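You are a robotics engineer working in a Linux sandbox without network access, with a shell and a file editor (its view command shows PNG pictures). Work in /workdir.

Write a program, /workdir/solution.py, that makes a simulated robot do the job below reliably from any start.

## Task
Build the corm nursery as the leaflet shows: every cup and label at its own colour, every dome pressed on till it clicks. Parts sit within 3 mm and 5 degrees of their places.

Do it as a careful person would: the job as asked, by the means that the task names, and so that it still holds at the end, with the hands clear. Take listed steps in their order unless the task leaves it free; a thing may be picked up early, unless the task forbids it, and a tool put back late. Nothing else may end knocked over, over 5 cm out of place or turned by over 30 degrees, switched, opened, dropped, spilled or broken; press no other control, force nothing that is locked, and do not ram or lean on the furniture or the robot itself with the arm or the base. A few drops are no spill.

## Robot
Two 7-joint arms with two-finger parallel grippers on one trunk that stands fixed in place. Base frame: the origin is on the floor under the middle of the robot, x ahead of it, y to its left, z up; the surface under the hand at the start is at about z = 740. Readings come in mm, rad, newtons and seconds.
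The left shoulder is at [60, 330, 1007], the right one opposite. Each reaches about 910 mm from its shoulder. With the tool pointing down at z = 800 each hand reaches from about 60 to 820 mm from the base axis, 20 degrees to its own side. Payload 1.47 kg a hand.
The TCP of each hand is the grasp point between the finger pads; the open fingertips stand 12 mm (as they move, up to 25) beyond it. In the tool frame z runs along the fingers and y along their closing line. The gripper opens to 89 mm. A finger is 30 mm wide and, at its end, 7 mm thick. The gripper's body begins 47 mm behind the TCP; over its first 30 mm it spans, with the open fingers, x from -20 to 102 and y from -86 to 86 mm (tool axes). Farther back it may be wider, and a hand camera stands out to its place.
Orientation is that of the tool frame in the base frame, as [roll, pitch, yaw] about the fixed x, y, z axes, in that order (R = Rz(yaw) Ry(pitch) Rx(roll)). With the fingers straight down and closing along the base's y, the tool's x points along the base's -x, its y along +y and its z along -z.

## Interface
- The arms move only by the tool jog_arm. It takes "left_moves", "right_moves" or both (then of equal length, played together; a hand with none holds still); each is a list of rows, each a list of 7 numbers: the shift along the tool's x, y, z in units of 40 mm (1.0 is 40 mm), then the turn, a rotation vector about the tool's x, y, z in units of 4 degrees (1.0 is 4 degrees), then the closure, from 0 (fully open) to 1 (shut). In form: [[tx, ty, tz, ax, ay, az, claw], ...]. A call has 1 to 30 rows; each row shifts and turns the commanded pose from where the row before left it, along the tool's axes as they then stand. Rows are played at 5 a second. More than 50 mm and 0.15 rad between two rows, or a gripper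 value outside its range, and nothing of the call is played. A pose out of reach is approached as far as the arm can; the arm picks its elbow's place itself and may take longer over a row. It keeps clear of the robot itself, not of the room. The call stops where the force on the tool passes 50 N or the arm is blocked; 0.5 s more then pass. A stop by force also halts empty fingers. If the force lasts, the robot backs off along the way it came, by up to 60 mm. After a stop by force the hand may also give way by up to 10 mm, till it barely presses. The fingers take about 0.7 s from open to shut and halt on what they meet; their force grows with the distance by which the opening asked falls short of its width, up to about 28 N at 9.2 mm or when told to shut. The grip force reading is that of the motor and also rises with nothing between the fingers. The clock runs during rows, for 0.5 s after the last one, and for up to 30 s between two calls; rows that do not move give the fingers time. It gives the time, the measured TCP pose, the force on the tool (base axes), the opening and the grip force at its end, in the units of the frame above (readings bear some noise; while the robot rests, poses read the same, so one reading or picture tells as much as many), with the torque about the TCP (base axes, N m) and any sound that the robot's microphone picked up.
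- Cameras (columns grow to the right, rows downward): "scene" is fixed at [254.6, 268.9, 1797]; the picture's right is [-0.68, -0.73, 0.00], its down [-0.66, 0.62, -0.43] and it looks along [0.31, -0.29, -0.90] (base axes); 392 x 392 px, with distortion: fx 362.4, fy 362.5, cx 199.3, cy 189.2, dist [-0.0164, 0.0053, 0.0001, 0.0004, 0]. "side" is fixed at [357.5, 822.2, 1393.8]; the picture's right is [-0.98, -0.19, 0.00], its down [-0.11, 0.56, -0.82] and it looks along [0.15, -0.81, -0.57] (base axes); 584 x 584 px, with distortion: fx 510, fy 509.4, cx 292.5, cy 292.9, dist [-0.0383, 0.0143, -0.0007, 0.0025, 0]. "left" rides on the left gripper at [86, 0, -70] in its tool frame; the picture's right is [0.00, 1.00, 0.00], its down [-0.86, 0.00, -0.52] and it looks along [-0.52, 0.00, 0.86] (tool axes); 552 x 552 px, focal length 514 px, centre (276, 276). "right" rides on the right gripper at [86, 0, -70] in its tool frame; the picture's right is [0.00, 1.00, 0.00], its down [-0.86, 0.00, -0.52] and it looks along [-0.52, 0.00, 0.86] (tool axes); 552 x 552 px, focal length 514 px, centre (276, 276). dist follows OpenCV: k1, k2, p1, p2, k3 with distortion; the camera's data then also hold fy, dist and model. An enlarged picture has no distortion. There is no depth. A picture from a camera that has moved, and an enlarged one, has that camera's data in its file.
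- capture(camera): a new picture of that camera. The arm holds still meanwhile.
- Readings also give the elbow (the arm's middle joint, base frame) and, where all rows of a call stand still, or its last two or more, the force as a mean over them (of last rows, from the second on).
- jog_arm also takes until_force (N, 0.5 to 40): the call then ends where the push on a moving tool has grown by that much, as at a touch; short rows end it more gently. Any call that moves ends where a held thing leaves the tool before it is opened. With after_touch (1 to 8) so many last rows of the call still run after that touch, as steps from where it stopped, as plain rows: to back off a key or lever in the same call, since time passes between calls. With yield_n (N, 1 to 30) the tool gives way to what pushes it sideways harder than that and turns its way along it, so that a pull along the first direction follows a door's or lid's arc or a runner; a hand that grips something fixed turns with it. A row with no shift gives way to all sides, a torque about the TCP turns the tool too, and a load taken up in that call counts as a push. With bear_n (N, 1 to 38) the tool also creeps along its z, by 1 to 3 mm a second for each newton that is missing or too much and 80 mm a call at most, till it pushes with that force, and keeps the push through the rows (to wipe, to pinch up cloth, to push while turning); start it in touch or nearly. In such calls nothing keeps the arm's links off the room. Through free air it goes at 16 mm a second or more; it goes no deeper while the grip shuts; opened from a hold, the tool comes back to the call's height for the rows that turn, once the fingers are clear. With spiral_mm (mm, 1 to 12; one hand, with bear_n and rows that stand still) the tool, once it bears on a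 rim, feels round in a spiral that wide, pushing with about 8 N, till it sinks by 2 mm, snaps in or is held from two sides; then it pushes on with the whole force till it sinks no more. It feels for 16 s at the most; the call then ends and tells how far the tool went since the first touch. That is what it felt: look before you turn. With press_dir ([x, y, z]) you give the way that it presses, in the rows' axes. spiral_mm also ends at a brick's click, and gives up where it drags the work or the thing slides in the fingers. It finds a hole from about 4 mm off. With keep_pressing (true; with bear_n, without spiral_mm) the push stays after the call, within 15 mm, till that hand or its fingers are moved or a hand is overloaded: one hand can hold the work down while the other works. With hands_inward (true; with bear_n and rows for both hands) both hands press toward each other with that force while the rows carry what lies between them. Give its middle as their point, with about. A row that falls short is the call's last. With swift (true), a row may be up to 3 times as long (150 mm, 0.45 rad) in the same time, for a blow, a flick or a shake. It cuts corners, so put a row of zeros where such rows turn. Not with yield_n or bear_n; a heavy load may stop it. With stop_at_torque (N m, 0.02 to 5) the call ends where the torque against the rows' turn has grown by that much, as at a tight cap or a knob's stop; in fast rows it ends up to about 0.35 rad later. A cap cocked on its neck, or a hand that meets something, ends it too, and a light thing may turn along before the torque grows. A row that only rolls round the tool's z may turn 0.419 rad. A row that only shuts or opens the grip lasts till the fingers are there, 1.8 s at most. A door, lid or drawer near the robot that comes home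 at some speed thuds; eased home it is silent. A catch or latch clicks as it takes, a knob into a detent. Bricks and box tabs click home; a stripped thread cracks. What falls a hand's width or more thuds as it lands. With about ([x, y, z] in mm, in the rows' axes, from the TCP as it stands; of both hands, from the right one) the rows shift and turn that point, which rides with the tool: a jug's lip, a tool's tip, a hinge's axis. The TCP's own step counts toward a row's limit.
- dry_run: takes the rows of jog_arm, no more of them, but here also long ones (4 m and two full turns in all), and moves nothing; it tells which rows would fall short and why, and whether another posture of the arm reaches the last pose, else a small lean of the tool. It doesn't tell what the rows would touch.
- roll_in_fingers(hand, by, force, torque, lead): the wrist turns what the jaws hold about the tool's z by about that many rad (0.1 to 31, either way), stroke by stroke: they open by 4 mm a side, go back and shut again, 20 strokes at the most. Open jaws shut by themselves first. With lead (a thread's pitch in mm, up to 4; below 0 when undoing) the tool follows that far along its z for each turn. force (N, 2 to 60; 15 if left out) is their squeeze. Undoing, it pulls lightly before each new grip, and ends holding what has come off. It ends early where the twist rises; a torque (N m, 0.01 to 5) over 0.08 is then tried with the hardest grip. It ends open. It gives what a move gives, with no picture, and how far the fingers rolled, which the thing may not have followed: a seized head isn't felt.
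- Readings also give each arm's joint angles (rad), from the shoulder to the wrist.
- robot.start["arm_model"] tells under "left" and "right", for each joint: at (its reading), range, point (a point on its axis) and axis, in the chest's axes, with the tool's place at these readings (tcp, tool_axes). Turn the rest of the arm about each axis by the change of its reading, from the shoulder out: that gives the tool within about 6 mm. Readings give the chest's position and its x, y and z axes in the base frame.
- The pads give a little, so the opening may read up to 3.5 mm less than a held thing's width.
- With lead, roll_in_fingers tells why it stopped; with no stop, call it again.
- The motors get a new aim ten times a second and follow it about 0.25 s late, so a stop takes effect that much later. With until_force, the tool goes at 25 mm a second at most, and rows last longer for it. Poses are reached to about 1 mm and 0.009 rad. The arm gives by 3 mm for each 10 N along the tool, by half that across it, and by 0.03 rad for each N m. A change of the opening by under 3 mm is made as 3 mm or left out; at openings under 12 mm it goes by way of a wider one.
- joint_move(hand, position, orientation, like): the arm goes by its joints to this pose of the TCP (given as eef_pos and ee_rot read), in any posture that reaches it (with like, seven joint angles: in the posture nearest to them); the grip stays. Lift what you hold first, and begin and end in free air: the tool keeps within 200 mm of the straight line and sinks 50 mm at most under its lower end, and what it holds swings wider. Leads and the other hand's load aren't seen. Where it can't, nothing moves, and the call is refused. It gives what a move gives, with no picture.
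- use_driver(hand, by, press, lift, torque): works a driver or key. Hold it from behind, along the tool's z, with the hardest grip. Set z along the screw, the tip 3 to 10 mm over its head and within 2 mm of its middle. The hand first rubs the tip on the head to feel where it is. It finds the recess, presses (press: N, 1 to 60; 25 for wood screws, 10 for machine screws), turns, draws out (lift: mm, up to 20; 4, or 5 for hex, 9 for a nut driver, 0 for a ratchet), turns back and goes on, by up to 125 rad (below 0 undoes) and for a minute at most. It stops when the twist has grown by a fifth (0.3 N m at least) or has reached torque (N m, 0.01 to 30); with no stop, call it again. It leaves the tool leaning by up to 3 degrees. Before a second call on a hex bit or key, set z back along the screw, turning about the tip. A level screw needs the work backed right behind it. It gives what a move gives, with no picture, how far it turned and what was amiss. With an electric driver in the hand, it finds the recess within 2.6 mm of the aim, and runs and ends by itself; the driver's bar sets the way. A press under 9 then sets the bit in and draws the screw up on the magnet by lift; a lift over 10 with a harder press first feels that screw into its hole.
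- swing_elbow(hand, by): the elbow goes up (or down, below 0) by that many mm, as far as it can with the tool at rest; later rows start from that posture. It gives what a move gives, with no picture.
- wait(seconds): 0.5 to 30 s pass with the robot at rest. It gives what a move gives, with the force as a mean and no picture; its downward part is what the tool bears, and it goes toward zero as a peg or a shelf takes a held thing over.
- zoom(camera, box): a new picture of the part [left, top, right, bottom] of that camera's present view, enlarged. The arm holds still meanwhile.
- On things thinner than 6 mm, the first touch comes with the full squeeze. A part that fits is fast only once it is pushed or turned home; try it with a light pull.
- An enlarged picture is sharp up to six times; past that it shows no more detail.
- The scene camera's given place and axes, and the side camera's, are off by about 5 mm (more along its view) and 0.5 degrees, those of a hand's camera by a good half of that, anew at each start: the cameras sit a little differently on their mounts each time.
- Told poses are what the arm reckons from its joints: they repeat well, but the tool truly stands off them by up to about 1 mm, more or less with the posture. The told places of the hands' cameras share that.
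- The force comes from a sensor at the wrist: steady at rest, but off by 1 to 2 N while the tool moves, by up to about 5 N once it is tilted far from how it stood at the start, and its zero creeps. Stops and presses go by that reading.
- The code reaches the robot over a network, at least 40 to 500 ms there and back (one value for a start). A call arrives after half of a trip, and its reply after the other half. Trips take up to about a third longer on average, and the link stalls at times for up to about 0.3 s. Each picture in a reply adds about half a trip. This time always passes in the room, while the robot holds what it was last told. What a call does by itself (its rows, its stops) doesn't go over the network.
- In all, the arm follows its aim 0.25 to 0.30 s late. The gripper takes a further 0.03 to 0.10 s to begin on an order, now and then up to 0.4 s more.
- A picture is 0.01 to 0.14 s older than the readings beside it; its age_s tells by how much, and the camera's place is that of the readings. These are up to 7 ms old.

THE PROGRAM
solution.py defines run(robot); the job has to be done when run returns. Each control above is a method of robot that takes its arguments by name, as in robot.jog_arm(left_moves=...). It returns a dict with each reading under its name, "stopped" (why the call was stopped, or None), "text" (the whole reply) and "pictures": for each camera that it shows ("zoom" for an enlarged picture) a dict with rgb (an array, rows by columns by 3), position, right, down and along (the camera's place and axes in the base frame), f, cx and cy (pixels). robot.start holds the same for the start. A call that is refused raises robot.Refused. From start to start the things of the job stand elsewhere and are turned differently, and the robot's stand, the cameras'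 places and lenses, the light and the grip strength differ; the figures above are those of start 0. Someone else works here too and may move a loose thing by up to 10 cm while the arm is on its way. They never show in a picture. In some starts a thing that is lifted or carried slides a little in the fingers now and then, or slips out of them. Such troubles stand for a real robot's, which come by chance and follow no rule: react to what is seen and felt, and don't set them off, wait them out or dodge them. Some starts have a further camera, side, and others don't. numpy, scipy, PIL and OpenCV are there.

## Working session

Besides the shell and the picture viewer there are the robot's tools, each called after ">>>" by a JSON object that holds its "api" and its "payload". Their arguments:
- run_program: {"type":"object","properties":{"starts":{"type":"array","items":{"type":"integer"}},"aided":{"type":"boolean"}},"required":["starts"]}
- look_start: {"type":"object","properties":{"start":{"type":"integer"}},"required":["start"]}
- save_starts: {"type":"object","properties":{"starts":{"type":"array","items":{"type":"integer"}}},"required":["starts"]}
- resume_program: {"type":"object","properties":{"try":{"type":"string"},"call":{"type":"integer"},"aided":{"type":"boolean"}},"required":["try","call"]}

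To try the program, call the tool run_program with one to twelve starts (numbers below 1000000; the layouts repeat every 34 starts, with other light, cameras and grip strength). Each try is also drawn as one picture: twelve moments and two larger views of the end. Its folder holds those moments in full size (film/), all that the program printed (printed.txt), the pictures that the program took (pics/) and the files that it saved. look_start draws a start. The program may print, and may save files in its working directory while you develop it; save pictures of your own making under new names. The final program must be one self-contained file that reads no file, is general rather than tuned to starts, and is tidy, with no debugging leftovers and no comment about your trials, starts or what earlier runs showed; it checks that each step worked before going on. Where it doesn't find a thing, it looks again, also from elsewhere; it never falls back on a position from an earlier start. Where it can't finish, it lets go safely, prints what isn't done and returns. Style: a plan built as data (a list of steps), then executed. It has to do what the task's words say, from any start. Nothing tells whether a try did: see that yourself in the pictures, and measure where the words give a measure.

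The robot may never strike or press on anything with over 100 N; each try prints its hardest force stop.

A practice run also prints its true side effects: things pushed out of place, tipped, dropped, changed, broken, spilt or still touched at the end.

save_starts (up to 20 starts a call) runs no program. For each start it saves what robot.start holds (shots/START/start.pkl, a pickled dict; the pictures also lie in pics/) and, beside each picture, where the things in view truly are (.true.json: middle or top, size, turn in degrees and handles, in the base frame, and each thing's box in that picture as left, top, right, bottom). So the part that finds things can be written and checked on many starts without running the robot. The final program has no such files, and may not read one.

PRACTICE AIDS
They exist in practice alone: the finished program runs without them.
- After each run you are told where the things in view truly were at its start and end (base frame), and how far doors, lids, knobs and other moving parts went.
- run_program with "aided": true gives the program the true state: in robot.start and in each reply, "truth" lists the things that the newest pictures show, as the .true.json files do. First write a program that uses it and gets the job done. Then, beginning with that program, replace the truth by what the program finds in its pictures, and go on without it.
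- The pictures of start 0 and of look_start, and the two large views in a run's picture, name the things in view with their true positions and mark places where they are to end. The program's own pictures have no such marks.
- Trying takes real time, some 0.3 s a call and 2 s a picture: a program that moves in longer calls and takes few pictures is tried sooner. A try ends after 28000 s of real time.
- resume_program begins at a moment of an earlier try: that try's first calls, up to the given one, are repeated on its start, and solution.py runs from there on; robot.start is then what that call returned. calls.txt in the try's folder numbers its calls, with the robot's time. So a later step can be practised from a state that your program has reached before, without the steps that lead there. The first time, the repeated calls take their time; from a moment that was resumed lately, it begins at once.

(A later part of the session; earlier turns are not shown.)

```bash
cd /workdir; sed -n 1,400p src/g_job.py
```

```text
# ---------------------------------------------------------------- the plan

DECK_FOOT = BASE_FLOOR + LEG_SHOULDER
CUP_FOOT = DECK_FOOT + DECK_PLATE - CUP_FLANGE
DOME_FOOT = CUP_FOOT + CUP_STEP


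@dataclass(frozen=True)
class Seating:
    """How a kind of part goes into its seat."""
    entry: float   # how far over the seat it first meets the nursery
    slack: float   # how much too high the hand may end, as the part may have slid in the fingers
    pushes: tuple  # in N, tried one after the other


SEATING = {"leg": Seating(14, 4.5, (10, 12, 15)), "deck": Seating(9, 2.5, (8, 12, 15)), "cup": Seating(27, 6, (5, 8)),
           "dome": Seating(8, 4.5, (5, 8)), CAPPED: Seating(27, 6, (5, 8)), "label": Seating(22, 9, (6, 10))}


@dataclass(frozen=True)
class Step:
    """One entry of the plan; a part's seat is given in the frame of the nursery's base."""
    name: str
    action: str
    kind: str = None
    seat: tuple = None
    colour: str = None


def build_plan():
    rings = [(f"{colour} cup {n}", colour, x, y) for colour, row in RINGS.items() for n, (x, y) in enumerate(row, 1)]
    return [
        Step("measure the cameras and find the parts", "prepare"),
        *[Step(f"leg {n} on its peg", "fit", "leg", (x, y, BASE_FLOOR)) for n, (x, y) in enumerate(PEGS, 1)],
        Step("deck on the legs", "fit", "deck", (0, 0, DECK_FOOT)),
        *[Step(f"{cup} in its ring", "fit", "cup", (x, y, CUP_FOOT), colour) for cup, colour, x, y in rings],
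        *[Step(f"dome on {cup}", "fit", "dome", (x, y, DOME_FOOT)) for cup, _, x, y in rings],
        *[Step(f"dome on {cup} pressed till it clicks", "press_home", None, (x, y, DOME_FOOT)) for cup, _, x, y in rings],
        *[Step(f"{colour} label in its socket", "fit", "label", (x, y, DECK_FOOT + DECK_PLATE), colour)
          for colour, (x, y) in SOCKETS.items()],
        Step("look over the finished nursery", "sign_off"),
    ]


# ---------------------------------------------------------------- the table, and getting about over it

SURVEY_SPOTS = ((470, 330, 21), (720, 330, 30), (710, 50, 30), (470, 50, 21))
SURVEY_HEIGHT, FREE_AIR = 1250.0, 1020.0
CLOSE_UPS = ((-75, 12), (0, 36), (75, 12), (0, 0))


class Table:
    """Knows what stands where, and moves the arms between the things."""

    def __init__(self, robot, plan):
        self.plan, self.done, self.heard, self.clicked = plan, [], Counter(), set()
        self.arms = [Arm(robot, side, self.heard) for side in ("left", "right")]
        self.arms[0].mate, self.arms[1].mate = self.arms[::-1]
        self.views, self.backdrops, self.tints = [], None, {}
        self.base, self.stand, self.loose = None, None, []
        self.doubted, self.last_mishap = None, Pose(np.zeros(3))
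        self.clutter = Relief(np.full(MAP_SHAPE, TABLE))

    def seat(self, step):
        return self.base.carry(Thing(vec(*step.seat), kind=step.kind, colour=step.colour))

    def fitted(self, but=None):
        return [self.seat(step) for step in self.done if step.kind and step.seat != but]

    def things(self, but=None):
        return [thing for thing in (self.base, self.stand, *self.loose, *self.fitted()) if thing not in (None, but)]

    def neighbours(self, part):
        return [thing for thing in self.things(but=part) if apart(thing, part) < 130 or thing.kind == "deck"]

    def wanted(self):
        return Counter((step.kind, step.colour) for step in self.plan if step.kind and step not in self.done)

    def park(self, arm):
        if not arm.post and np.linalg.norm(arm.tool.place - arm.rest.place) > 20:
            self.travel(arm, arm.rest)

    def use(self, arm, helped=False):
        """Frees the arm and takes the other out of the way; if helped, the other may go on steadying the deck."""
        for helper in self.arms:
            if helper.post and (helper is arm or not helped):
                self.park(helper.mate)
                helper.post, helper.claw = None, 1.0
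                helper.ease_off()
                helper.move(helper.aim.moved(UP * 70))
        for other in self.arms:
            if other is not arm:
                self.park(other)

    def swing(self, arm, goal):
        """Lifts the hand into free air and brings it over the goal by the joints, which unwinds the arm."""
        level = max(FREE_AIR, arm.aim.place[2] + self.rise_needed(arm, [arm.aim], 40) + 70)
        over = arm.within_reach(goal.moved(UP * max(FREE_AIR - goal.place[2], 0)))
        for stop in (arm.aim.moved(UP * max(level - arm.aim.place[2], 0)), arm.rest):
            try:
                arm.move(stop)
            except Trouble:
                if self.rise_needed(arm, [arm.tool], 40) > -55:
                    raise
            if arm.take_posture(over) or arm.take_posture(arm.rest):
                return
        arm.stuck = False

    def rise_needed(self, arm, poses, margin):
        """How far the poses must rise for the hand and its load to pass over everything."""
        points = np.vstack([hand_points(arm.opening, FULL_OPENING * (1 - arm.claw)), *([arm.held.skin] if arm.held else [])])
        points = np.vstack([pose.point(points) for pose in poses])
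        return max(Relief.of_things(self.things()).overlap(points, margin), self.clutter.overlap(points, 0) - margin,
                   arm.mate.post.overlap(points, HAND_GAP) if arm.mate.post else -np.inf)

    def travel(self, arm, goal):
        """Goes up, across and down to the goal; the hand is held upright where it can't cross tilted."""
        if arm.wound_up or not arm.held and max(arm.aim.place[2], goal.place[2]) > FREE_AIR + 50:
            self.swing(arm, goal)
        start = arm.aim
        stops = [pose.moved(UP * (min(start.place[2], goal.place[2]) - pose.place[2])) for pose in (start, goal)]
        if not all(arm.reaches(pose.moved(UP * 60), 0.0) for pose in arm.path(*stops)):
            stops[1:1] = [arm.within_reach(Pose(pose.place, tool_axes(pose.yaw, 0))) for pose in stops if pose.lean < 150]
        route = [pose for pair in zip(stops, stops[1:]) for pose in arm.path(*pair, step=12.0)]
        level = stops[0].place[2] + max(self.rise_needed(arm, [stops[0], *route], 22) + 18, 0)
        arm.move(*[pose.moved(UP * max(level - pose.place[2], 0)) for pose in (start, *stops[1:-1], goal)], goal)

    def hover(self, arm, pose, least):
        """Travels to where the hand stands clear above the pose, and takes a picture there."""
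        self.travel(arm, arm.within_reach(pose.moved(UP * max(least, self.rise_needed(arm, [pose], 22) + 14))))
        view = arm.look()
        sort_colours(view, self.tints[arm])
        return view

    def back_off(self, arm):
        lift = max(self.rise_needed(arm, [arm.tool], 10) + 14, 35)
        arm.move(arm.aim.moved(UP * (arm.tool.place[2] + lift - arm.aim.place[2])))

    def close_ups(self, point, distance, arm=None):
        """Pictures of the point from several sides."""
        arm = arm or self.arms[int(point[1] < 0)]
        self.use(arm)
        arm.claw, views = 0.0, []
        for side, tilt in CLOSE_UPS:
            poses = (aimed_at(point, distance, arm.bearing(point) + side * 0.97 ** abs(n), tilt + 3 * n)
                     for n in sorted(range(-10, 20), key=abs))
            views += [self.hover(arm, pose, 0) for pose in [pose for pose in poses if arm.strain(pose) < 3][:1]]
        if len(views) < 2:
            raise Trouble("the camera can't be brought over the place")
        return views

    def scan(self):
        """Takes pictures of the whole table from above."""
        self.views = []
        for arm in self.arms:
            self.use(arm)
            arm.claw, views = 0.0, []
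            for x, y, tilt in SURVEY_SPOTS:
                self.travel(arm, aimed_at(vec(x, arm.sign * y, SURVEY_HEIGHT), 0, 0, tilt))
                views.append(arm.look())
            self.tints[arm] = wood_tint(views)
            for view in views:
                sort_colours(view, self.tints[arm])
            self.views += views

    def measure_mounts(self):
        wood, _, purple, grey = mosaic(self.views, TABLE + DECK_PLATE)
        deck, count = find_deck(wood, purple, grey), len(SURVEY_SPOTS)
        for arm, views in ((self.arms[1], self.views[count:]), (self.arms[0], self.views[:count])):
            arm.mount_error = measure_mount(self.close_ups(deck.place, 290, arm), deck)
            for view in views:
                view.set_mount(arm.mount_error)

    def find_nursery(self):
        """Finds the base, by the deck once that is on."""
        if self.wanted()["deck", None]:
            wood, green, _, _ = mosaic(self.views, TABLE + BASE_FLOOR)
            base = confirm(self.views, find_green_plate("base", wood, green), 5, 3)
            turned = self.base and abs(wrap(base.yaw - self.base.yaw)) > 90
            return replace(base, axes=turn(UP, 180 * bool(turned)) @ base.axes)
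        wood, _, purple, grey = mosaic(self.views, TABLE + DECK_FOOT + DECK_PLATE)
        on_deck = [self.base.relate(part) for part in self.fitted() if part.kind in ("cup", "label")]
        decks = [confirm(self.views, replace(guess.moved(UP * DECK_FOOT), kind="deck"), 8, 3,
                         others=[guess.carry(part) for part in on_deck])
                 for guess in (self.base, find_deck(wood, purple, grey))]
        return replace(max(decks, key=lambda deck: deck.match).moved(-UP * DECK_FOOT), kind="base")

    def take_stock(self):
        """Finds the nursery and all that stands upright on the table in the pictures of the last scan."""
        views, wanted, base = self.views, self.wanted(), self.find_nursery()
        wood, green, purple, grey = mosaic(views, TABLE + BASE_FLOOR)
        stand = confirm(views, find_green_plate("stand", wood, green), 2, 4)
        if min(base.match, stand.match) < 0.25:
            raise Trouble("the nursery's base or the labels' stand wasn't found")
        self.base, self.stand, self.loose = base, stand, []
        if wanted["deck", None]:
            self.loose += [deck for deck in [confirm(views, find_deck(wood, purple, grey), 6, 3)] if deck.match > 0.7]
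        if not (self.clicked and any(kind == "cup" for kind, _ in wanted)):
            self.loose += find_round_parts(views, wanted, self.things())
        self.loose += find_labels(views, self.stand, [colour for colour in SOCKETS if wanted["label", colour]])
        if self.doubted:
            self.loose = [part for part in self.loose if part.sort != self.doubted.sort or apart(part, self.doubted) > 6]
        self.backdrops = self.backdrops or [find_backdrop(view, self.things()) for view in views]
        self.clutter = Relief.of_clutter(find_clutter(views, self.things()))

    def hints(self, views, backdrops, kind, colour):
        """Where the patch of a part that isn't accounted for may be, likeliest first."""
        things = self.things()
        if kind == "deck":
            layers = [(height, *mosaic(views, TABLE + height)) for height in (4, 16, 28, 40)]
            decks = [find_deck(wood, purple, grey).moved(UP * height) for height, wood, _, purple, grey in layers]
            return sorted(decks, key=lambda deck: -deck.match)[:1]
        evidence = [patch_evidence(view, things, kind, colour) * (1 - mask)[..., None] for view, mask in zip(views, backdrops)]
        relief = Relief.of_things(things)
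        floor, ceiling = np.minimum(relief.widened(0), TABLE + DECK_FOOT + DECK_PLATE), relief.widened(30) + 60
        hints = [Thing(place, kind=kind, colour=colour, match=mark)
                 for mark, place in find_patches(views, evidence, kind, floor, ceiling)]
        return sorted(hints, key=lambda hint: -hint.match * (1 + (apart(hint, self.last_mishap) < 160)))

    def missing(self):
        """The sorts of the parts that are wanted but haven't been found."""
        return list(self.wanted() - Counter(sort for part in self.loose for sort in part.made_of))

    def search(self, kind, colour):
        """Looks closely, from several sides, wherever a missing part may lie."""
        forms = [kind, CAPPED] if kind == "cup" and self.clicked else [kind]
        for hint in self.hints(self.views, self.backdrops, kind, colour)[:4]:
            views = self.close_ups(hint.place, 320 if kind == "deck" else 230)
            nearer = [near for near in self.hints(views, [1 - view.free for view in views], kind, colour)
                      if apart(near, hint) < 40]
            part = max((find_pose(views, replace((nearer or [hint])[0], kind=form), self.neighbours(hint))
                        for form in forms), key=lambda fit: fit.match)
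            known = any(old.kind in forms and coincide(old, part) for old in self.things())
            if part.match > 0.48 and not known and (kind, part.colour) in self.missing():
                self.loose.append(part)
                self.clutter = Relief.of_clutter(find_clutter(self.views, self.things()))
                return
        raise Trouble(f"a {kind} wasn't found")

    def holds(self, views, step):
        """Whether the pictures show the step's part in its seat."""
        seat = self.seat(step)
        others = [thing for thing in (self.base, *self.fitted(but=step.seat)) if apart(thing, seat) < 160]
        fit = settle(views, sweep(views, seat, (2, 2, 0, 0, 0, 0), others), (2, 2, 2, 3, 3, 0), others)
        alike = step.kind != "dome" or max(likeness(view, fit) for view in views) > 0.3
        return alike and fit.match > 0.4 and np.linalg.norm(fit.place - seat.place) < 3.0 and fit.lean < 4.0

    def measure_nursery(self, views, others=()):
        """Finds the nursery again, close to where it was."""
        fitted = self.fitted()
        deck = next((part for part in fitted if part.kind == "deck"), None)
        guess = deck or replace(self.base, kind="frame" if len(fitted) == len(PEGS) else "base")
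        hiding = [replace(part, kind="dull dome") if part.kind == "dome" else part
                  for part in fitted if part is not deck and guess.kind != "frame"]
        fit = locate(views, guess, 6, 2 if deck or len(views) > 1 else 0, [*others, *hiding])
        if fit.match < 0.42:
            raise Trouble("the nursery isn't where it was")
        base = fit.carry(guess.relate(self.base))
        self.base = replace(base, place=vec(*base.place[:2], TABLE), axes=turn(UP, base.yaw))

    def inspect(self):
        """Takes the steps whose parts have left their seats off the list of those done."""
        has_deck = not self.wanted()["deck", None]
        steps = [step for step in self.done if step.kind and (step.kind == "leg") != has_deck]
        if not steps:
            return []
        views = self.close_ups(self.base.place + UP * DECK_FOOT, 330)
        self.measure_nursery(views)
        for step in reversed(steps):
            covered = step.kind == "cup" and any(top.kind == "dome" and top.seat[:2] == step.seat[:2] for top in self.done)
            if not (covered or self.holds(views, step)
                    or self.holds(self.close_ups(self.seat(step).place + UP * 30, 220), step)):
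                self.done.remove(step)
        return [step for step in steps if step not in self.done]

    def find_all(self):
        """Accounts for every part, in the pictures of the last scan or in closer ones."""
        self.take_stock()
        self.inspect()
        while self.missing():
            self.search(*self.missing()[0])


# ---------------------------------------------------------------- handling the parts

TRIES, DETOURS, DETOUR_COST, DRAG_LENGTH = 8, 2, 45.0, 48.0
STEADYING_PUSH, CLICKING_PUSHES = 4.0, (8, 14, 18, 22, 27, 32)  # N


@dataclass
class Way:
    """Which arm takes which part, and the tool's pose in the frame of the part and of its seat."""
    cost: float
    arm: Arm
    part: Thing
    hold: Hold
    pick: Pose
    put: Pose = None


class Builder(Table):
    """Does the steps of the plan."""

    def ways(self, part, hold, tilts):
        relief = Relief.of_things(self.things(but=part))
        for arm, tilt in product(self.arms, tilts):
            if arm.mate.post and arm.sign * (arm.mate.tool.place[1] - part.place[1]) > 0:
                continue
            cost, pick = best_grip(arm, part, hold, tilt, hold.gap, relief, self.clutter)
            if pick:
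                cost += 3 * arm.shortfalls + 15 * bool(arm.post) - arm.sign * part.place[1] / 1000
                yield tilt, Way(cost, arm, part, hold, pick)

    def candidates(self, step):
        """The loose parts that suit the step; of those that have strayed, the nearest comes before all others."""
        parts = [part for part in self.loose if part.sort == (step.kind, step.colour)]
        return sorted((part for part in parts if part.stray), key=lambda part: apart(part, self.seat(step)))[:1] or parts

    def best_slot(self, arm, label, hold, tilt):
        """The cost, the grip and the place in the stand's frame of the best free slot for the label."""
        relief, labels = Relief.of_things(self.things(but=label)), [part for part in self.loose if part.kind == "label"]
        slots = [Thing(vec(*slot), kind="label", colour=label.colour) for slot in STAND_SLOTS]
        return min(((*best_grip(arm, self.stand.carry(slot), hold, tilt, hold.release, relief, self.clutter), slot)
                    for slot in slots if all(apart(self.stand.carry(slot), other) > 10 for other in labels)),
                   key=lambda option: option[0], default=(np.inf, None, None))

    def righting_cost(self, way, tilt):
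        """How hard it will be to stand up a part that is held at this tilt."""
        if way.part.kind == "label":
            return min(self.best_slot(way.arm, way.part, way.hold, tilt)[0], 30)
        most = TIPPING_LEAN[way.part.kind]
        tool = Pose(np.zeros(3), tool_axes(0, tilt - np.clip(tilt, -most, most)))
        foot = tool.carry(way.part.carry(way.pick).relate(way.part)).lowest
        grounded = tool.point(hand_points(way.hold.width))[:, 2].min() < foot + 1.0
        return 30.0 if grounded or tool.lean < 112 else (tilt / 60) ** 2

    def choose_way(self, step):
        """The best way of a part to its seat or, failing that, to a better place on the table."""
        parts, seat, hold = self.candidates(step), self.seat(step), FITTING_HOLDS[step.kind]
        relief = Relief.of_things(self.things(but=parts[0] if len(parts) == 1 else None))
        puts = {(arm, tilt): best_grip(arm, seat, hold, tilt, hold.release, relief, self.clutter)
                for arm in self.arms for tilt in FITTING_TILTS}
        ways = [replace(way, cost=way.cost + puts[way.arm, tilt][0] + tilt / 12, put=puts[way.arm, tilt][1])
                for part in parts if part.lean < 45 or part.kind == "label"
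                for tilt, way in self.ways(part, hold, FITTING_TILTS)]
        if min((way.cost for way in ways), default=np.inf) > DETOUR_COST:
            ways += [replace(way, cost=way.cost + DETOUR_COST + extra + self.righting_cost(way, tilt))
                     for part in parts for other, tilts, extra in shifting_holds(part)
                     for tilt, way in self.ways(part, other, tilts)]
        return min((way for way in ways if way.cost < np.inf), key=lambda way: way.cost, default=None)

    def look_closely(self, view, part):
        fit = locate([view], part, 8, 4 * (part.kind in ("deck", "label") or part.lean > 45), self.neighbours(part))
        if fit.match < (0.7 if part.kind == "deck" else 0.4) or not (part.stray or likeness(view, fit) > 0.3):
            raise Trouble(f"the {part.kind} isn't where it was")
        return fit

    def pick(self, way):
        arm, hold, kind = way.arm, way.hold, way.part.kind
        self.use(arm, helped=True)
        arm.claw, self.doubted = 0.0, way.part
        part = self.look_closely(self.hover(arm, way.part.carry(way.pick), 45), way.part)
        pose = part.carry(way.pick)
        arm.claw = 1 - (hold.width + hold.gap) / FULL_OPENING
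        height = arm.aim.place[2] - pose.place[2]
        arm.move(pose.moved(UP * height))
        grazing = Relief.of_things(self.things(but=way.part)).overlap(pose.point(hand_points(hold.width)), 0) > -2.0
        touched = arm.lower(height - 8 * grazing, 5.0, 5.0) or grazing and arm.lower(14, 1.5, 3.0)
        if touched and arm.tool.place[2] - pose.place[2] > 3.0:
            raise Trouble(f"the hand met something on its way to the {kind}")
        arm.set_opening(0)
        if not arm.grips(hold.width):
            raise Trouble(f"the fingers didn't close on the {kind}")
        self.loose.remove(way.part)
        held = arm.tool.relate(part)
        arm.held = held.moved((0, -held.point((hold.centre, 0, hold.low))[1], 0))
        arm.hold, arm.origin, self.doubted = hold, part, None

    def measure_load(self, view, arm, jolted=False):
        """Finds how the part sits in the fingers; it may have slid. A label seen edge on shows only its height well."""
        if not arm.grips(arm.hold.width):
            raise Trouble(f"the {arm.held.kind} slipped out of the fingers")
        load, frame, pivot = arm.load, arm.tool.axes, arm.tool.point((0, 0, tip_depth(arm.hold.width) - 7))
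        if load.kind == "label" and arm.hold.width < 6 and not jolted:
            load = rough = sweep([view], load.moved(-3 * UP), (0, 0, 5, 0, 0, 0), step=0.7)
        else:
            rough = sweep([view], load, (9, 0, 9, 0, 12, 0), frame=frame, pivot=pivot)
        play = (2, 0.5, 2, 0.7, 1.5, 1.0 * (load.kind == "deck"))
        kept, slid = (settle([view], guess, play, frame=frame, pivot=pivot) for guess in (load, rough))
        arm.held = arm.tool.relate(slid if slid.match > kept.match + 0.12 else kept)

    def measure_seat(self, view, step, load):
        """The step's seat as it shows in a picture taken over it."""
        if step.kind != "deck":
            self.measure_nursery([view], [load])
        seat = self.seat(step)
        if step.kind == "leg":
            peg = locate([view], replace(seat, kind="peg"), 3, 0, [load])
```

```bash
cd /workdir; sed -n 400,800p src/g_job.py
```

```text
            peg = locate([view], replace(seat, kind="peg"), 3, 0, [load])
            return seat.moved((peg.place - seat.place) * (peg.match > 0.4))
        if step.kind == "dome":
            cup = Thing(seat.place - UP * CUP_STEP, kind="cup")
            deck = next(part for part in self.fitted() if part.kind == "deck")
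            return seat.moved(settle([view], cup, (1, 1, 0, 0, 0, 0), [load, deck]).place - cup.place)
        return seat

    def insert(self, arm, seat):
        """Brings the held part down into the seat; tells whether it got as deep as it should."""
        spin = arm.load.yaw - seat.yaw
        spin = spin if arm.hold.sides is ALL_ROUND else 180 * round(spin / 180)
        goal = replace(seat, axes=turn(UP, spin) @ seat.axes).carry(arm.held.inverse())
        seating, height = SEATING[seat.kind], arm.aim.place[2] - goal.place[2]
        arm.move(goal.moved(UP * height))
        if arm.lower(height - seating.entry - 6, 5.0, 5.0):
            return False
        arm.move(goal.moved(UP * (seating.entry + 6) + (goal.place - arm.tool.place) * (0.6, 0.6, 0)))
        if not arm.lower(seating.entry + 13, 2.0, 4.0):
            return False
        for push in seating.pushes:
            if not arm.grips(arm.hold.width):
                return False
            arm.press(push, 10)
            short = arm.tool.place[2] - goal.place[2]
            if short < 2.0:
                break
        if self.clicked:
            arm.lean(1.5)
        return short < seating.slack

    def let_go(self, arm):
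        """Opens the fingers and lifts the hand off the part, which is given back as it then stands."""
        part, arm.held = arm.load, None
        arm.set_opening(arm.hold.width + arm.hold.release)
        return part

    def put(self, arm, pose, measure_seat):
        """Carries the held part to the pose and brings it home in the seat that measure_seat finds there."""
        kind = arm.held.kind
        aside = pose.moved(turn(UP, pose.yaw) @ vec(-22 * (kind != "deck"), 0, 0))
        for attempt in range(3):
            view = self.hover(arm, aside, SEATING[kind].entry + 12)
            self.measure_load(view, arm, jolted=attempt > 0)
            if self.insert(arm, measure_seat(view)):
                return self.let_go(arm)
            self.back_off(arm)
        raise Trouble(f"the {kind} doesn't go home")

    def resting_attitudes(self, arm):
        """Attitudes of the tool, each with its cost, that stand its load up or leave it as it lay."""
        options = [(arm.origin.axes @ arm.held.axes.T, 20)]
        if arm.held.kind in TIPPING_LEAN:
            most = TIPPING_LEAN[arm.held.kind]
            leans = (0, most / 2, most) if abs(arm.held_tilt) > 30 else (0,)
            options = options * bool(arm.origin.lean > 45) + [
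                (tool_axes(0, arm.held_tilt - np.sign(arm.held_tilt) * lean), 6 * lean / most) for lean in leans]
        return options

    def next_grip(self, arm):
        """The arm and the tilt with which the held part is best stood up, should it be left lying."""
        if arm.held.kind != "label":
            return arm, 55
        options = product(self.arms, (-60, -50, -40, -30, -20, 60, 70))
        return min(options, key=lambda option: self.best_slot(option[0], arm.held, RIGHTING_HOLDS["label"][1], option[1])[0]
                   + 60 / abs(option[1]))

    def free_places(self, arm, near):
        """Poses of the tool that leave its load on a bare part of the table, best first."""
        relief, found, (taker, tilt) = Relief.of_things(self.things()), [], self.next_grip(arm)
        points = hand_points(arm.hold.width, arm.hold.width + arm.hold.release)
        spots = [vec(x, y, TABLE) for x in range(320, 801, 20) for y in range(-480, 481, 20)]
        spots = sorted([vec(*near.place[:2], TABLE), *spots], key=lambda spot: np.linalg.norm(spot - near.place))
        for (axes, extra), spin in product(self.resting_attitudes(arm), range(0, 360, 20)):
            pose = Pose(np.zeros(3), turn(UP, spin + arm.tool.yaw - heading(axes[:, 0])) @ axes)
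            load, margin = pose.carry(arm.held), 8 if arm.held.kind == "deck" else 26
            foot = vec(*load.place[:2], max(min(load.lowest, pose.point(points)[:, 2].min() - 1.2), load.lowest - 4.0))
            pose, cloud = pose.moved(-foot), load.skin - foot + UP
            bare = (spot for spot in spots if max(ground.overlap(cloud + spot, margin) for ground in (relief, self.clutter)) < 0)
            for spot in islice((spot for spot in bare if arm.reaches(pose.moved(spot))), 12):
                cost = pose_cost(arm, pose.moved(spot), points, relief, self.clutter) + np.linalg.norm(spot - near.place) / 80
                if load.lean > 45:
                    regrip = Pose(vec(*(spot + pose.place)[:2], TABLE + 34),
                                  tool_axes(heading(np.sign(tilt) * load.axes[:, 2]), tilt - 90 * np.sign(tilt)))
                    cost += min(pose_cost(taker, regrip, points, relief, self.clutter), 60)
                found.append((cost + extra + abs(wrap(spin)) / 120, pose.moved(spot)))
        return [pose for cost, pose in sorted(found, key=lambda pair: pair[0]) if cost < np.inf]

    def return_label(self, arm):
        """Puts the held label into a free slot of the stand, if the hand gets to one."""
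        _, grip, slot = self.best_slot(arm, arm.held, arm.hold, arm.held_tilt)
        if grip is None:
            return None

        def measure_slot(view):
            labels = [part for part in self.loose if part.kind == "label"]
            self.stand = locate([view], self.stand, 5, 3, [arm.load, *labels])
            return self.stand.carry(slot)
        self.put(arm, self.stand.carry(slot).carry(grip), measure_slot)
        return self.stand.carry(slot)

    def stand_on_table(self, arm, near):
        """Leaves the held part on a bare place, upright if the arm can turn it so."""
        places = self.free_places(arm, near)
        while places:
            meant = places[0].carry(arm.held)
            self.measure_load(self.hover(arm, places[0], 25), arm)
            pose = meant.moved(UP * (arm.load.place[2] - meant.place[2])).carry(arm.held.inverse())
            if arm.reaches(pose):
                arm.move(pose)
            if arm.lower(arm.load.lowest - TABLE + 8, 3.0, 3.0) and arm.load.lowest < TABLE + 8:
                part = self.let_go(arm)
                upright = replace(part, place=vec(*part.place[:2], TABLE), axes=turn(UP, part.yaw), stray=False)
                return upright if part.lean < 45 else part
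            self.back_off(arm)
            places = [other for other in places if apart(other, places[0]) > 70]
        raise Trouble(f"there is no room to set the {arm.held.kind} down")

    def set_down(self, arm, near):
        """Stands the held part on the table, or a label in the stand."""
        part = arm.held.kind == "label" and self.return_label(arm) or self.stand_on_table(arm, near)
        self.loose.append(part)
        self.back_off(arm)
        if part.stray:
            raise Trouble(f"the {part.kind} had to be laid down another way round")

    def drag(self, part):
        """Rolls a lying part into the open under the tips of the shut fingers."""
        relief, skin, options = Relief.of_things(self.things(but=part)), part.skin, []
        top = skin[skin[:, 2] > skin[:, 2].max() - 1.5].mean(0)
        for yaw in heading(part.axes[:, 2]) + np.arange(0, 360, 30):
            way = turn(UP, yaw)[:, 0]
            crowding = sum(max(ground.overlap(skin + length * way, margin), 0) for ground in (relief, self.clutter)
                           for length in (15, 25, 35) for margin in (0, 6, 12))
            for arm, side, tilt in product(self.arms, (yaw, yaw + 180), (0, 15, 30)):
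                axes = tool_axes(side, tilt)
                pose = Pose(top - 12 * way - tip_depth(0) * axes[:, 2] + UP * 15 * np.sin(np.radians(tilt)), axes)
                cost = sum(pose_cost(arm, end, hand_points(0), relief, self.clutter)
                           for end in (pose.moved(UP * 2), pose.moved(UP * 2 + DRAG_LENGTH * way)))
                options.append((cost + crowding + tilt + 60 * abs(way @ part.axes[:, 2]), arm, pose, way))
        cost, arm, pose, way = min(options, key=lambda option: option[0])
        if cost < np.inf:
            self.use(arm)
            arm.claw = 1.0
            self.travel(arm, pose.moved(UP * 20))
            if arm.lower(28, 2.0, 2.5):
                arm.press(4, 20, DRAG_LENGTH * way)
            self.back_off(arm)

    def steps_like(self, step):
        """The step, and those still open that do the same at other seats."""
        return [step] + [other for other in self.plan if (other.action, other.kind) == (step.action, step.kind)
                         and other is not step and other not in self.done]

    def best_post(self, helper, step):
        """Where the helper can hold the deck and leaves the other hand most room for this step and its like."""
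        deck = next(part for part in self.fitted() if part.kind == "deck")
        relief, seats, options = Relief.of_things(self.things()), [], []
        holds = {tilt: FITTING_HOLDS[step.kind] if step.kind else PRESSING_HOLDS[tilt] for tilt in (0, 14, 26)}
        fingers, fist = hand_points(holds[0].width, holds[0].width + holds[0].release), hand_points(0)
        for seat in map(self.seat, self.steps_like(step)):
            poses = [seat.carry(hold.pose(side, tilt)) for tilt, hold in holds.items() for side in hold.sides]
            grips = [(pose_cost(helper.mate, pose, fingers, relief, self.clutter) + (180 - pose.lean) / 12,
                      pose.point(fingers)) for pose in poses]
            seats.append(sorted(grips, key=lambda grip: grip[0])[:60:1 + len(grips) // 50])
        for pose in steadying_poses(deck):
            own_side = -helper.sign * pose.axes[1, 2]
            cost = pose_cost(helper, pose.moved(UP * 3), fist, relief, self.clutter) - 2 * own_side
            if own_side > 0.15 and cost < 12:
                post = Relief.of_shut_hand(pose)
                costs = [min(own + crowding(points, post) for own, points in grips) for grips in seats]
                options.append((cost + costs[0] / 4 + min(max(costs), 30), pose))
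        cost, pose = min(options, key=lambda option: option[0], default=(np.inf, None))
        return pose if cost < np.inf else None

    def steady(self, helper, step):
        """Holds the deck down with the helper's fingertips, if there is room; a hand that held it so far stays till then."""
        pose = self.best_post(helper, step)
        if pose is None:
            return
        self.use(helper, helped=True)
        helper.claw = 1.0
        self.travel(helper, pose.moved(UP * 30))
        if helper.lower(25, 2.5, 3.0):
            raise Trouble("the hand met something on its way to the deck")
        helper.press(STEADYING_PUSH, 10, keep_pressing=True)
        if abs(helper.tool.place[2] - pose.place[2]) > 4.0:
            raise Trouble("the hand didn't come to rest on the deck")
        helper.post = Relief.of_shut_hand(helper.tool)

    def pressing_pose(self, arm, step):
        """The cost and the tool's pose, in the seat's frame, of the best way to have the fingertips over a dome's knob."""
        relief, seat, options = Relief.of_things(self.things()), self.seat(step), []
        for tilt, hold in PRESSING_HOLDS.items():
            cost, pose = best_grip(arm, seat, hold, tilt, 0, relief, self.clutter)
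            options.append((cost + tilt / 3, pose))
        return min(options, key=lambda option: option[0])

    def choose_presser(self, step):
        """The arm that presses a dome, and its pose; the other one is brought to steady the deck."""
        def effort(arm):
            return not arm.mate.post, sum(min(self.pressing_pose(arm, other)[0], 50) for other in self.steps_like(step))

        for arm in sorted(self.arms, key=effort):
            if not arm.mate.post:
                self.steady(arm.mate, step)
            if pose := self.pressing_pose(arm, step)[1]:
                return arm, pose
        raise Trouble("no hand gets to the dome's knob")

    def take_clicks(self):
        """Whether a click was heard since the last time of asking."""
        return self.heard.pop("snap", 0) + self.heard.pop("click", 0) > 0

    def reopen(self, action, seat=None):
        """Takes the steps with this action, at one seat or at all, off the list of those done."""
        self.done = [step for step in self.done if step.action != action or seat not in (None, step.seat)]

    def tick_off(self, step):
        """Notes that the step's part is in its seat, and what that means for the dome's click there."""
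        top = (*step.seat[:2], DOME_FOOT)
        if step.kind == "dome":
            self.reopen("press_home", top)
            (self.clicked.add if self.take_clicks() else self.clicked.discard)(top)
        if step.kind == CAPPED:
            self.clicked.add(top)
            self.done += [other for other in self.plan if other.seat in (step.seat, top) and other not in self.done]
        else:
            self.done.append(step)

    def empty_hands(self):
        """Sets down whatever is still held and lifts the hands clear."""
        for arm in (arm for arm in self.arms if not arm.post):
            if arm.held and arm.grips(arm.hold.width):
                self.set_down(arm, arm.origin)
            elif arm.claw > 0:
                arm.held = None
                arm.set_opening(max(arm.opening, 0) + 8)
                self.swing(arm, arm.rest)
            arm.claw = 0.0

    # ---- the actions of the plan

    def prepare(self, step):
        for arm in self.arms:
            self.swing(arm, arm.rest)
        self.scan()
        self.measure_mounts()
        self.find_all()

    def open_way(self, step):
        """A way of a part straight to its seat; if there is none, the part is first stood up or moved."""
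        for _ in range(DETOURS + 1):
            way, part = self.choose_way(step), self.candidates(step)[0]
            if not (way and way.put) and any(arm.post for arm in self.arms):
                self.use(None)
                way = self.choose_way(step)
            if way is None:
                if part.lean > 45:
                    self.drag(part)
                break
            if way.put:
                return way
            self.pick(way)
            self.set_down(way.arm, way.part if way.part.stray else self.seat(step))
        raise Trouble(f"no hand gets both to a {step.kind} and to its seat")

    def fit(self, step):
        """Takes a part to its seat and checks that it shows there."""
        if step.kind == "cup" and any(part.sort == (CAPPED, step.colour) for part in self.loose):
            step = replace(step, kind=CAPPED)
        way = self.open_way(step)
        if self.clicked and not way.arm.mate.post:
            self.steady(way.arm.mate, step)
            way = self.open_way(step)
        arm = way.arm
        if step.kind == "deck":
            self.measure_nursery(self.close_ups(self.base.place + UP * DECK_FOOT, 300, arm))
        self.pick(way)
        self.take_clicks()
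        part = self.put(arm, self.seat(step).carry(way.put), lambda view: self.measure_seat(view, step, arm.load))
        if step.kind == "deck" and abs(wrap(part.yaw - self.base.yaw)) > 90:
            self.base = replace(self.base, axes=turn(UP, 180) @ self.base.axes)
        self.tick_off(step)
        self.back_off(arm)
        arm.claw = 0.0
        view = self.hover(arm, replace(arm.tool, place=vec(*arm.tool.place[:2], self.seat(step).carry(way.put).place[2])), 45)
        if not self.holds([view], step):
            raise Trouble(f"the {step.kind} doesn't show in its seat")

    def press_home(self, step):
        """Presses a dome's knob with the shut fingertips, harder and harder till it clicks."""
        arm, pose = self.choose_presser(step)
        self.use(arm, helped=True)
        arm.claw = 1.0
        view = self.hover(arm, self.seat(step).carry(pose), 40)
        self.measure_nursery([view])
        if not self.holds([view], replace(step, kind="dome")):
            raise Trouble("the dome doesn't show on its cup")
        pose = self.seat(step).carry(pose)
        arm.move(pose.moved(UP * 4))
        self.take_clicks()
        touched = arm.lower(PRESSING_GAP + 12, 1.0, 3.0) and arm.tool.place[2] < pose.place[2] + 1.0
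        for push in CLICKING_PUSHES if touched else ():
            arm.lean(push)
            if self.take_clicks():
                self.clicked.add(step.seat)
                break
        arm.ease_off()
        self.back_off(arm)
        if not touched or step.seat not in self.clicked:
            self.reopen("fit", step.seat)
            raise Trouble("the dome didn't click")

    def sign_off(self, step):
        undone = self.inspect()
        if undone:
            raise Trouble("not in place: " + ", ".join(step.name for step in undone))
        self.use(None)

    def execute(self, refusal):
        """Works through the plan; after any trouble it takes stock anew and goes on from the first open step."""
        troubles, lost = Counter(), False
        while step := next((step for step in self.plan if step not in self.done), None):
            try:
                if lost:
                    self.empty_hands()
                    if step.action != "prepare":
                        self.scan()
                        self.find_all()
                    lost = False
                    continue
                getattr(self, step.action)(step)
                if step not in self.done:
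                    self.done.append(step)
                if self.heard.pop("pop", 0):
                    self.reopen("press_home")
                    raise Trouble("a dome was heard to come loose")
            except (Trouble, refusal) as trouble:
                print(f"{step.name}: {trouble}")
                arm = max(self.arms, key=lambda arm: (not arm.post, apart(arm.tool, arm.rest)))
                arm.snags.append(arm.tool)
                self.last_mishap = arm.tool
                troubles[step], lost = troubles[step] + 1, True
                if troubles[step] >= TRIES:
                    self.done = [other for other in self.done if other is not step]
                    return

    def release(self, arm):
        """Lowers a part that couldn't be set down in a better place till it rests on something, and lets go."""
        if arm.held:
            arm.lower(arm.load.lowest - TABLE + 8, 3.0, 3.0)
            self.let_go(arm)
            self.back_off(arm)

    def stand_down(self, refusal):
        """Leaves the hands empty and clear, as far as that can be done."""
        for action, *arguments in ((self.empty_hands,), *[(self.release, arm) for arm in self.arms], (self.use, None)):
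            try:
                action(*arguments)
            except (Trouble, refusal) as trouble:
                print(f"while clearing the hands: {trouble}")


def run(robot):
    plan = build_plan()
    builder = Builder(robot, plan)
    builder.execute(robot.Refused)
    builder.stand_down(robot.Refused)
    open_steps = [step.name for step in plan if step not in builder.done]
    print("Not done: " + "; ".join(open_steps) if open_steps else "The nursery is built.")
```

```bash
cd /workdir; cat dev/build.sh dev/debug.py dev/drops.py dev/toss.py dev/after.sh dev/show.py dev/replay.py dev/mkresume.py dev/ed.py; ls runs | tail -20
```

```text
#!/bin/sh
cd /workdir; cat src/[a-z]_*.py "$@" > solution.py; python3 -c "import ast;ast.parse(open('solution.py').read())"


# ================================================================ development aids
import pickle, time, traceback
np.set_printoptions(precision=2, suppress=True, linewidth=200)
LOG, FITS = [], []
_file = open('dbg.txt', 'w')
def dbg(*a):
    print(*a, file=_file, flush=True)
def P(p): return f'({p.place[0]:.1f} {p.place[1]:.1f} {p.place[2]:.1f} yaw {p.yaw:.1f} lean {p.lean if isinstance(p,Thing) else 180-p.lean:.1f})'
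def Q(arm): return '['+' '.join(f'{q:.1f}' for q in arm.reply[arm.side+'_joint angles'])+']'
def look(self):
    r = self.robot.capture(camera=self.side); picture = r['pictures'][self.side]; self.listen(r)
    if 'heard' in r['text']: dbg('   capture', [l for l in r['text'].splitlines() if l.startswith('heard')])
    v = View(picture, Fingers(self.tool.place, self.tool.axes, opening=self.opening), self.mount_error); v.n = len(LOG)
    h = self.held
    LOG.append(dict(side=self.side, picture={**picture, 'rgb': cv2.imencode('.png', picture['rgb'])[1]}, tool=(self.tool.place, self.tool.axes), opening=self.opening, err=self.mount_error,
                    truth=r.get('truth'), held=h and (h.place, h.axes, h.kind, h.colour), stage=STAGE[-1]))
    if STAGE[-1] != 'scan' or v.n % 4 == 0 or self.wound_up: dbg(f'  look {v.n} {self.side} {P(self.tool)} q{Q(self)}')
    return v
Arm.look = look
STAGE = ['']
_jog = Arm.jog
def jog(self, poses, **o):
    s = _jog(self, poses, **o); r = self.reply
    extra = [l for l in r['text'].split('\n') if l and not l.startswith(('left_', 'right_', 'chest', 't:', 'left joints allow', 'right joints allow', 'truth', 'stops so far'))]
    extra = ['touch' if 'changed by as much' in e else e[:220] for e in extra]
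    if o or extra or len(poses) == 3 and poses[0] is poses[2] or np.linalg.norm(self.tool.place-self.aim.place) > 4:
        dbg(f"    t{r['t']:.0f} {len(poses)}r {' '.join(f'{k[:4]}{v}' for k,v in o.items() if k!='press_dir')} {P(self.tool)} off {(self.tool.place-poses[-1].place).round(1)} F {r[self.side+'_force']} op {self.opening} {extra or ''}{Q(self) if extra and extra!=['touch'] else ''}")
    return s
Arm.jog = jog
_settle = settle
QUIET = [False]
def note(views, thing, f, others, frame=np.eye(3)):
    sw = np.degrees(Rotation.from_matrix(f.axes @ thing.axes.T).as_rotvec()) @ frame
    dbg(f'    fit v{views[0].n}{"+" if len(views)>1 else ""} {thing.kind} {P(f)} d {((f.place-thing.place)@frame).round(1)} r {sw.round(1)} m {f.match:.2f}')
    for view in views: FITS.append((view.n, f.kind, f.place, f.axes, [(o.kind, o.place, o.axes) for o in others], thing.place, thing.axes))
def settle(views, thing, play, others=(), frame=np.eye(3), pivot=None):
    f = _settle(views, thing, play, others, frame, pivot)
    if not QUIET[0]: note(views, thing, f, others, frame)
    return f
_find_pose = find_pose
def find_pose(views, rough, others):
    was = QUIET[0]; QUIET[0] = True; t0 = time.process_time()
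    f = _find_pose(views, rough, others); QUIET[0] = was
    dbg(f'   pose from {rough.place.round()} {time.process_time()-t0:.0f}s'); note(views, rough, f, others)
    return f
STATES = []
def _wrap(name, quiet=False, after=None, say=True):
    old = getattr(Builder, name)
    def new(self, *a, **k):
        was = QUIET[0]; QUIET[0] = quiet; STAGE.append(name)
        if say: dbg(f'{name} {[x.name if isinstance(x, Step) else x for x in a if isinstance(x, (Step, str))] or ""}')
        if name in ('search', 'choose_way'):
            T = lambda t: (t.place, t.axes, t.kind, t.colour, t.match, t.stray)
            STATES.append((name, len(LOG), [x for x in a if not isinstance(x, Step)], [self.plan.index(s) for s in self.done], T(self.base), T(self.stand), [T(t) for t in self.loose], [v.n for v in self.views]))
        try: r = old(self, *a, **k)
        except Trouble as e:
            if not getattr(e, 'told', 0): dbg(f'!! {name}: {e}'); e.told = 1
            raise
        finally: QUIET[0] = was; STAGE.pop()
        if after: after(self, r)
        return r
    setattr(Builder, name, new)
_wrap('scan', True)
_wrap('measure_mounts', True, lambda b, r: dbg([a.mount_error for a in b.arms]))
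_wrap('take_stock', True, lambda b, r: dbg('; '.join(f'{t.kind}{(t.colour or "")[:1]} {t.place[0]:.0f},{t.place[1]:.0f} {t.match:.2f}' for t in (b.base, b.stand, *b.loose))))
_wrap('choose_way', False, lambda b, w: dbg(f'  {w.arm.side} cost {w.cost:.1f} {P(w.part)} pick {P(w.part.carry(w.pick))} {"direct" if w.put else f"DETOUR rel {180-w.pick.lean:.0f} low {w.hold.low} gap {w.hold.gap} aside {w.hold.aside}"}' if w else '  NO WAY'))
_wrap('hints', False, lambda b, r: dbg('   hints', [(*h.place.round().astype(int).tolist(), round(h.match, 2)) for h in r[:3]]), False)
_wrap('holds', False, lambda b, r: r or dbg('    DOES NOT HOLD'), False)
_wrap('steady', False, lambda b, r: dbg('   steadies', [(a.side, P(a.tool), Q(a)) for a in b.arms if a.post]))
def watch(b, r):
    r = b.arms[0].robot.capture(camera='scene') if 'truth' in b.arms[0].robot.start and b.clicked else {}
    c = sorted([t for t in r.get('truth', []) if 'corm' in t['name']], key=lambda t: (t['name'], round(t['centre'][1] / 35)))
    if c: dbg('   CUPS', ' | '.join(f"{t['centre'][2]-789:.0f} {t['tilt']:.0f} {t['yaw']:.0f}" for t in c))
_wrap('press_home', False, watch)
_wrap('fit', False, watch, False)
_wrap('sign_off', False, watch)
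_lean = Arm.lean
def lean(self, push):
    _lean(self, push); dbg(f"    t{self.reply['t']:.0f} lean {push} {P(self.tool)} push {self.push.round(1)}")
Arm.lean = lean
for _n in ('pick', 'put', 'set_down', 'inspect', 'search', 'empty_hands', 'drag'): _wrap(_n)
_posture = Arm.take_posture
def take_posture(self, pose):
    q, w = Q(self), self.wound_up; ok = _posture(self, pose)
    if w or not ok or self.wound_up or self.reply['stopped']: dbg(f'posture {self.side} {q} -> {Q(self)} {ok} {self.reply["stopped"]}')
    return ok
Arm.take_posture = take_posture
_run = run
def run(robot):
    try: _run(robot)
    except Exception:
        dbg(traceback.format_exc()); print(traceback.format_exc()[-250:])
    import resource; dbg('peak MB', resource.getrusage(0).ru_maxrss / 1e3, 'cpu', time.process_time())
    pickle.dump((LOG, FITS), open('log.pkl', 'wb')); pickle.dump(STATES, open('states.pkl', 'wb'))


# ---- test harness: lets parts fall part of the way to their seats
DROP_CHANCE = {"leg": 0.1, "deck": 0.5, "cup": 0.15, "dome": 0.25, "label": 0.6}
_put, _dropped = Builder.put, set()
def put(self, arm, pose, measure_seat):
    if not hasattr(self, 'rng'): self.rng = np.random.default_rng(int(abs(self.base.place.sum()) * 1e4))
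    key = len(self.done)
    if key not in _dropped and 'set_down' not in STAGE:
        _dropped.add(key)
        if self.rng.random() < DROP_CHANCE[arm.held.kind]:
            share, move = self.rng.uniform(0.0, 1.0), arm.move
            def cut(*goals):
                poses = [arm.aim]
                for goal in goals:
                    poses += poses[-1:] * 2 + arm.path(poses[-1], goal)
                first = 3 + len(arm.path(arm.aim, goals[0]))
                n = min(int(first - 1 + share * (len(poses) - first + 1)), 29)
                rows = []
                for i, (before, p) in enumerate(zip(poses[:n + 1], poses[1:n + 2])):
                    st = before.relate(p)
                    rows.append([*(st.place / 40.0).tolist(), *(np.degrees(Rotation.from_matrix(st.axes).as_rotvec()) / 4.0).tolist(),
                                 arm.claw if i < n - 1 else float(1 - (arm.hold.width + 14) / 89)])
                arm.read(arm.robot.jog_arm(**{arm.side + "_moves": rows[:30]})); arm.aim = arm.tool
                dbg(f'DROP {arm.held.kind} at {P(arm.load)}')
                arm.set_opening(0); arm.move = move; arm.held = None
                raise Trouble('test drop')
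            arm.move = cut
    return _put(self, arm, pose, measure_seat)
Builder.put = put

DROP_CHANCE.update(leg=0, deck=0, cup=0, dome=0, label=1.0); DROP_CHANCE[CAPPED] = 0
TRIES = 6
def toss(b, n, shift, tilt=0, spin=0):
    step = [s for s in b.plan if s.kind == 'cup'][n]
    b.use(None)
    b.done = [s for s in b.done if not (s.kind and s.seat[:2] == step.seat[:2])]
    part = replace(b.seat(step), kind=CAPPED); b.loose.append(part)
    way = min((w for t, w in b.ways(part, FITTING_HOLDS[CAPPED], (0,))), key=lambda w: w.cost + w.arm.strain(part.carry(w.pick).moved(vec(*shift)))); arm = way.arm
    b.pick(way)
    goal = shifted(arm.load, vec(*shift, *(tilt * vec(np.cos(np.radians(spin)), np.sin(np.radians(spin)), 0))), np.eye(3), arm.load.point((0, 0, 20)))
    if np.hypot(*shift[:2]) > 30: b.travel(arm, goal.carry(arm.held.inverse()))
    else: arm.move(arm.aim.moved(UP * shift[2]), goal.carry(arm.held.inverse()))
    dbg('TOSS', P(arm.load)); b.let_go(arm); arm.move(arm.aim.moved(UP * 80))
_fit, _tossed = Builder.fit, []
def fit(self, step):
    if step.kind == 'label' and not _tossed:
        _tossed.append(1); rng = self.rng; n = rng.integers(6); mode = rng.integers(3)
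        if mode == 0: toss(self, n, (0, 0, 26), 35, self.base.yaw + 180 * (n >= 3) + rng.uniform(-30, 30))
        if mode == 1:
            at = self.seat([s for s in self.plan if s.kind == 'cup'][n]).place
            goal = self.base.point((rng.uniform(-100, 100), 140 * (1 if n >= 3 else -1), 0))
            toss(self, n, (*(goal - at)[:2], 50), 35, rng.uniform(0, 360))
        if mode == 2: toss(self, n, (*rng.uniform(-20, 20, 2), 70), 25, rng.uniform(0, 360))
        raise Trouble(f'test toss {mode}')
    _fit(self, step)
Builder.fit = fit
#!/bin/sh
# run pattern nth lines
f=$(ls -d /workdir/runs/$1*|tail -1)/dbg.txt; n=$(grep -n "$2" $f | sed -n "$3p" | cut -d: -f1)
tail -n +$n $f | grep -v "^    t[0-9]* 3r.*1[01][0-9][0-9]\.[0-9] yaw\|^  look.*\(1[01][0-9]\|9[89]\)[0-9]\.[0-9] yaw\|^empty_hands\|^scan\|^take_stock" | grep -v "${5:-fit v[0-9]*+ \(cup\|deck\)}" | sed 's/ off \[[^]]*\]//; s/ q\[.*//' | cut -c1-170 | head -$4
exec(open('/workdir/dev/offline.py').read())
def loadrun(run):
    d=glob.glob(f'/workdir/runs/{run}*')[-1]; LOG,FITS=pickle.load(open(d+"/log.pkl","rb"))[:2]
    for e in LOG: e['picture']['rgb']=cv2.imdecode(e['picture']['rgb'],1)
    return LOG,FITS
def overlay(LOG,FITS,n,s=1,plain=False):
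    v=logview(LOG[n]); im=cv2.resize(v.picture['rgb'][...,::-1],None,fx=s,fy=s,interpolation=cv2.INTER_CUBIC).copy()
    if im.mean()<90: im=np.clip(255*(im/255.)**0.75,0,255).astype(np.uint8)
    for k,kind,p,a,oth,p0,a0 in FITS:
        if k==n and not plain:
            try: draw(im,v,Thing(p,a,kind),[Thing(op,oa,ok) for ok,op,oa in oth],s=s)
            except Exception as e: print(e)
    cv2.putText(im,f'{n} {LOG[n]["stage"]}',(4,22),0,0.8,(0,255,255),2)
    return im
if __name__=='__main__' and len(sys.argv)>2:
    LOG,FITS=loadrun(sys.argv[1]); ns=[int(x) for x in sys.argv[2].split(',')]
    cols=int(sys.argv[3]) if len(sys.argv)>3 else 3
    size=int(sys.argv[4]) if len(sys.argv)>4 else 552
    sheet([cv2.resize(overlay(LOG,FITS,n,plain=size<500),(size,size),interpolation=cv2.INTER_AREA) for n in ns],'/workdir/tmp/a.png',cols)
exec(open('/workdir/dev/show.py').read().split("if __name__")[0])
class R: start=pickle.load(open('/workdir/shots/0/start.pkl','rb'))
def restore(run,name,k=0):
    LOG,FITS=loadrun(run); d=glob.glob(f'/workdir/runs/{run}*')[-1]
    st=[s for s in pickle.load(open(d+'/states.pkl','rb')) if s[0]==name]
    if k is None: return [(s[1],s[2]) for s in st]
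    _,n,args,done,base,stand,loose,vn=st[k][:8]
    b=Builder(R,build_plan()); b.done=[b.plan[i] for i in done]
    T=lambda t:Thing(*t)
    b.base,b.stand,b.loose=T(base),T(stand),[T(t) for t in loose]
    b.tints={a:wood_tint([logview(LOG[i]) for i in vn if LOG[i]['side']==a.side]) for a in b.arms}
    def V(i):
        v=logview(LOG[i]); sort_colours(v,b.tints[b.arms[LOG[i]['side']=='right']]); v.n=i; return v
    b.views=[V(i) for i in vn]; b.V=V; b.n=n; b.args=args; b.LOG=LOG
    b.backdrops=[find_backdrop(V(i),b.things()) for i in range(8)]
    b.clutter=Relief.of_clutter(find_clutter(b.views,b.things()))
    return b
def P(p): return f'({p.place[0]:.1f} {p.place[1]:.1f} {p.place[2]:.1f} yaw {p.yaw:.1f} lean {p.lean if isinstance(p,Thing) else 180-p.lean:.1f})'
# usage: mkresume.py RUN n_done [scenario code] -> dev/tmp_resume.py
import base64
exec(open('/workdir/dev/replay.py').read())
run,n=sys.argv[1],int(sys.argv[2]); scenario=sys.argv[3] if len(sys.argv)>3 else 'pass'
L=restore(run,'choose_way',None); first=restore(run,'choose_way',0)
d=glob.glob(f'/workdir/runs/{run}*')[-1]
st=[s for s in pickle.load(open(d+'/states.pkl','rb')) if s[0]=='choose_way']
k=max(i for i,s in enumerate(st) if len(s[3])<=n and not any(t[5] for t in s[6])); b=restore(run,'choose_way',k)
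errs=[[e['err'] for e in b.LOG if e['side']==s][-1].round(3).tolist() for s in ('left','right')]
masks=[base64.b64encode(cv2.imencode('.png',m.astype(np.uint8))[1]).decode() for m in first.backdrops]
open('/workdir/dev/tmp_resume.py','w').write(f'''
import base64
TRIES = 4
MODEL = {R.start['arm_model']!r}
MASKS = {masks!r}
def toss(b, n, shift, tilt=0, spin=0):
    step = [s for s in b.plan if s.kind == 'cup'][n]
    b.done = [s for s in b.done if not (s.kind and s.seat[:2] == step.seat[:2])]
    part = replace(b.seat(step), kind=CAPPED); b.loose.append(part)
    way = min((w for t, w in b.ways(part, FITTING_HOLDS[CAPPED], (0,))), key=lambda w: w.cost); arm = way.arm
    b.pick(way)
    goal = shifted(arm.load, vec(*shift, *(tilt * vec(np.cos(np.radians(spin)), np.sin(np.radians(spin)), 0))), np.eye(3), arm.load.point((0, 0, 20)))
    if np.hypot(*shift[:2]) > 30: b.travel(arm, goal.carry(arm.held.inverse()))
    else: arm.move(arm.aim.moved(UP * shift[2]), goal.carry(arm.held.inverse()))
    dbg('TOSS', P(arm.load)); b.let_go(arm); arm.move(arm.aim.moved(UP * 80)); b.last_mishap = arm.tool
def _run(robot):
    robot.start.setdefault('arm_model', MODEL)
    b = Builder(robot, build_plan())
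    b.done = b.plan[:{n}]; b.clicked = {{s.seat for s in b.done if s.action == 'press_home'}}
    b.base = Thing(vec(*{b.base.place.round(2).tolist()}), turn(UP, {b.base.yaw:.2f}), 'base')
    for arm, e in zip(b.arms, {errs}): arm.mount_error = vec(*e); arm.claw = 0.0
    b.backdrops = [cv2.imdecode(np.frombuffer(base64.b64decode(m), np.uint8), 0).astype(np.float32) for m in MASKS]
    for arm in b.arms:
        if arm.opening < 1 and arm.tool.place[2] < 820:
            arm.claw = 1.0; arm.post = Relief.of_shut_hand(arm.tool)
    def again():
        b.scan(); b.find_all()
    again()
    {scenario}
    b.execute(robot.Refused); b.stand_down(robot.Refused)
    print('open:', [s.name for s in b.plan if s not in b.done])
''')
def sub(path, old, new):
    s=open(path).read(); assert s.count(old)==1, (path, s.count(old), old[:60]); open(path,'w').write(s.replace(old,new))
def between(path, a, b, new):
    s=open(path).read(); i=s.index(a); j=s.index(b,i) if b else len(s); open(path,'w').write(s[:i]+new+s[j:])
A,B,C,D,E,F,G=[f'/workdir/src/{n}.py' for n in 'a_head b_arm c_shapes d_vision e_find f_room g_job'.split()]
043_start83
043_start84
043_start85
043_start86
043_start87
043_start88
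043_start89
043_start90
043_start91
043_start92
043_start93
043_start94
044_start93
045_start93
046_start35
046_start40
046_start44
046_start51
046_start54
046_start71
```

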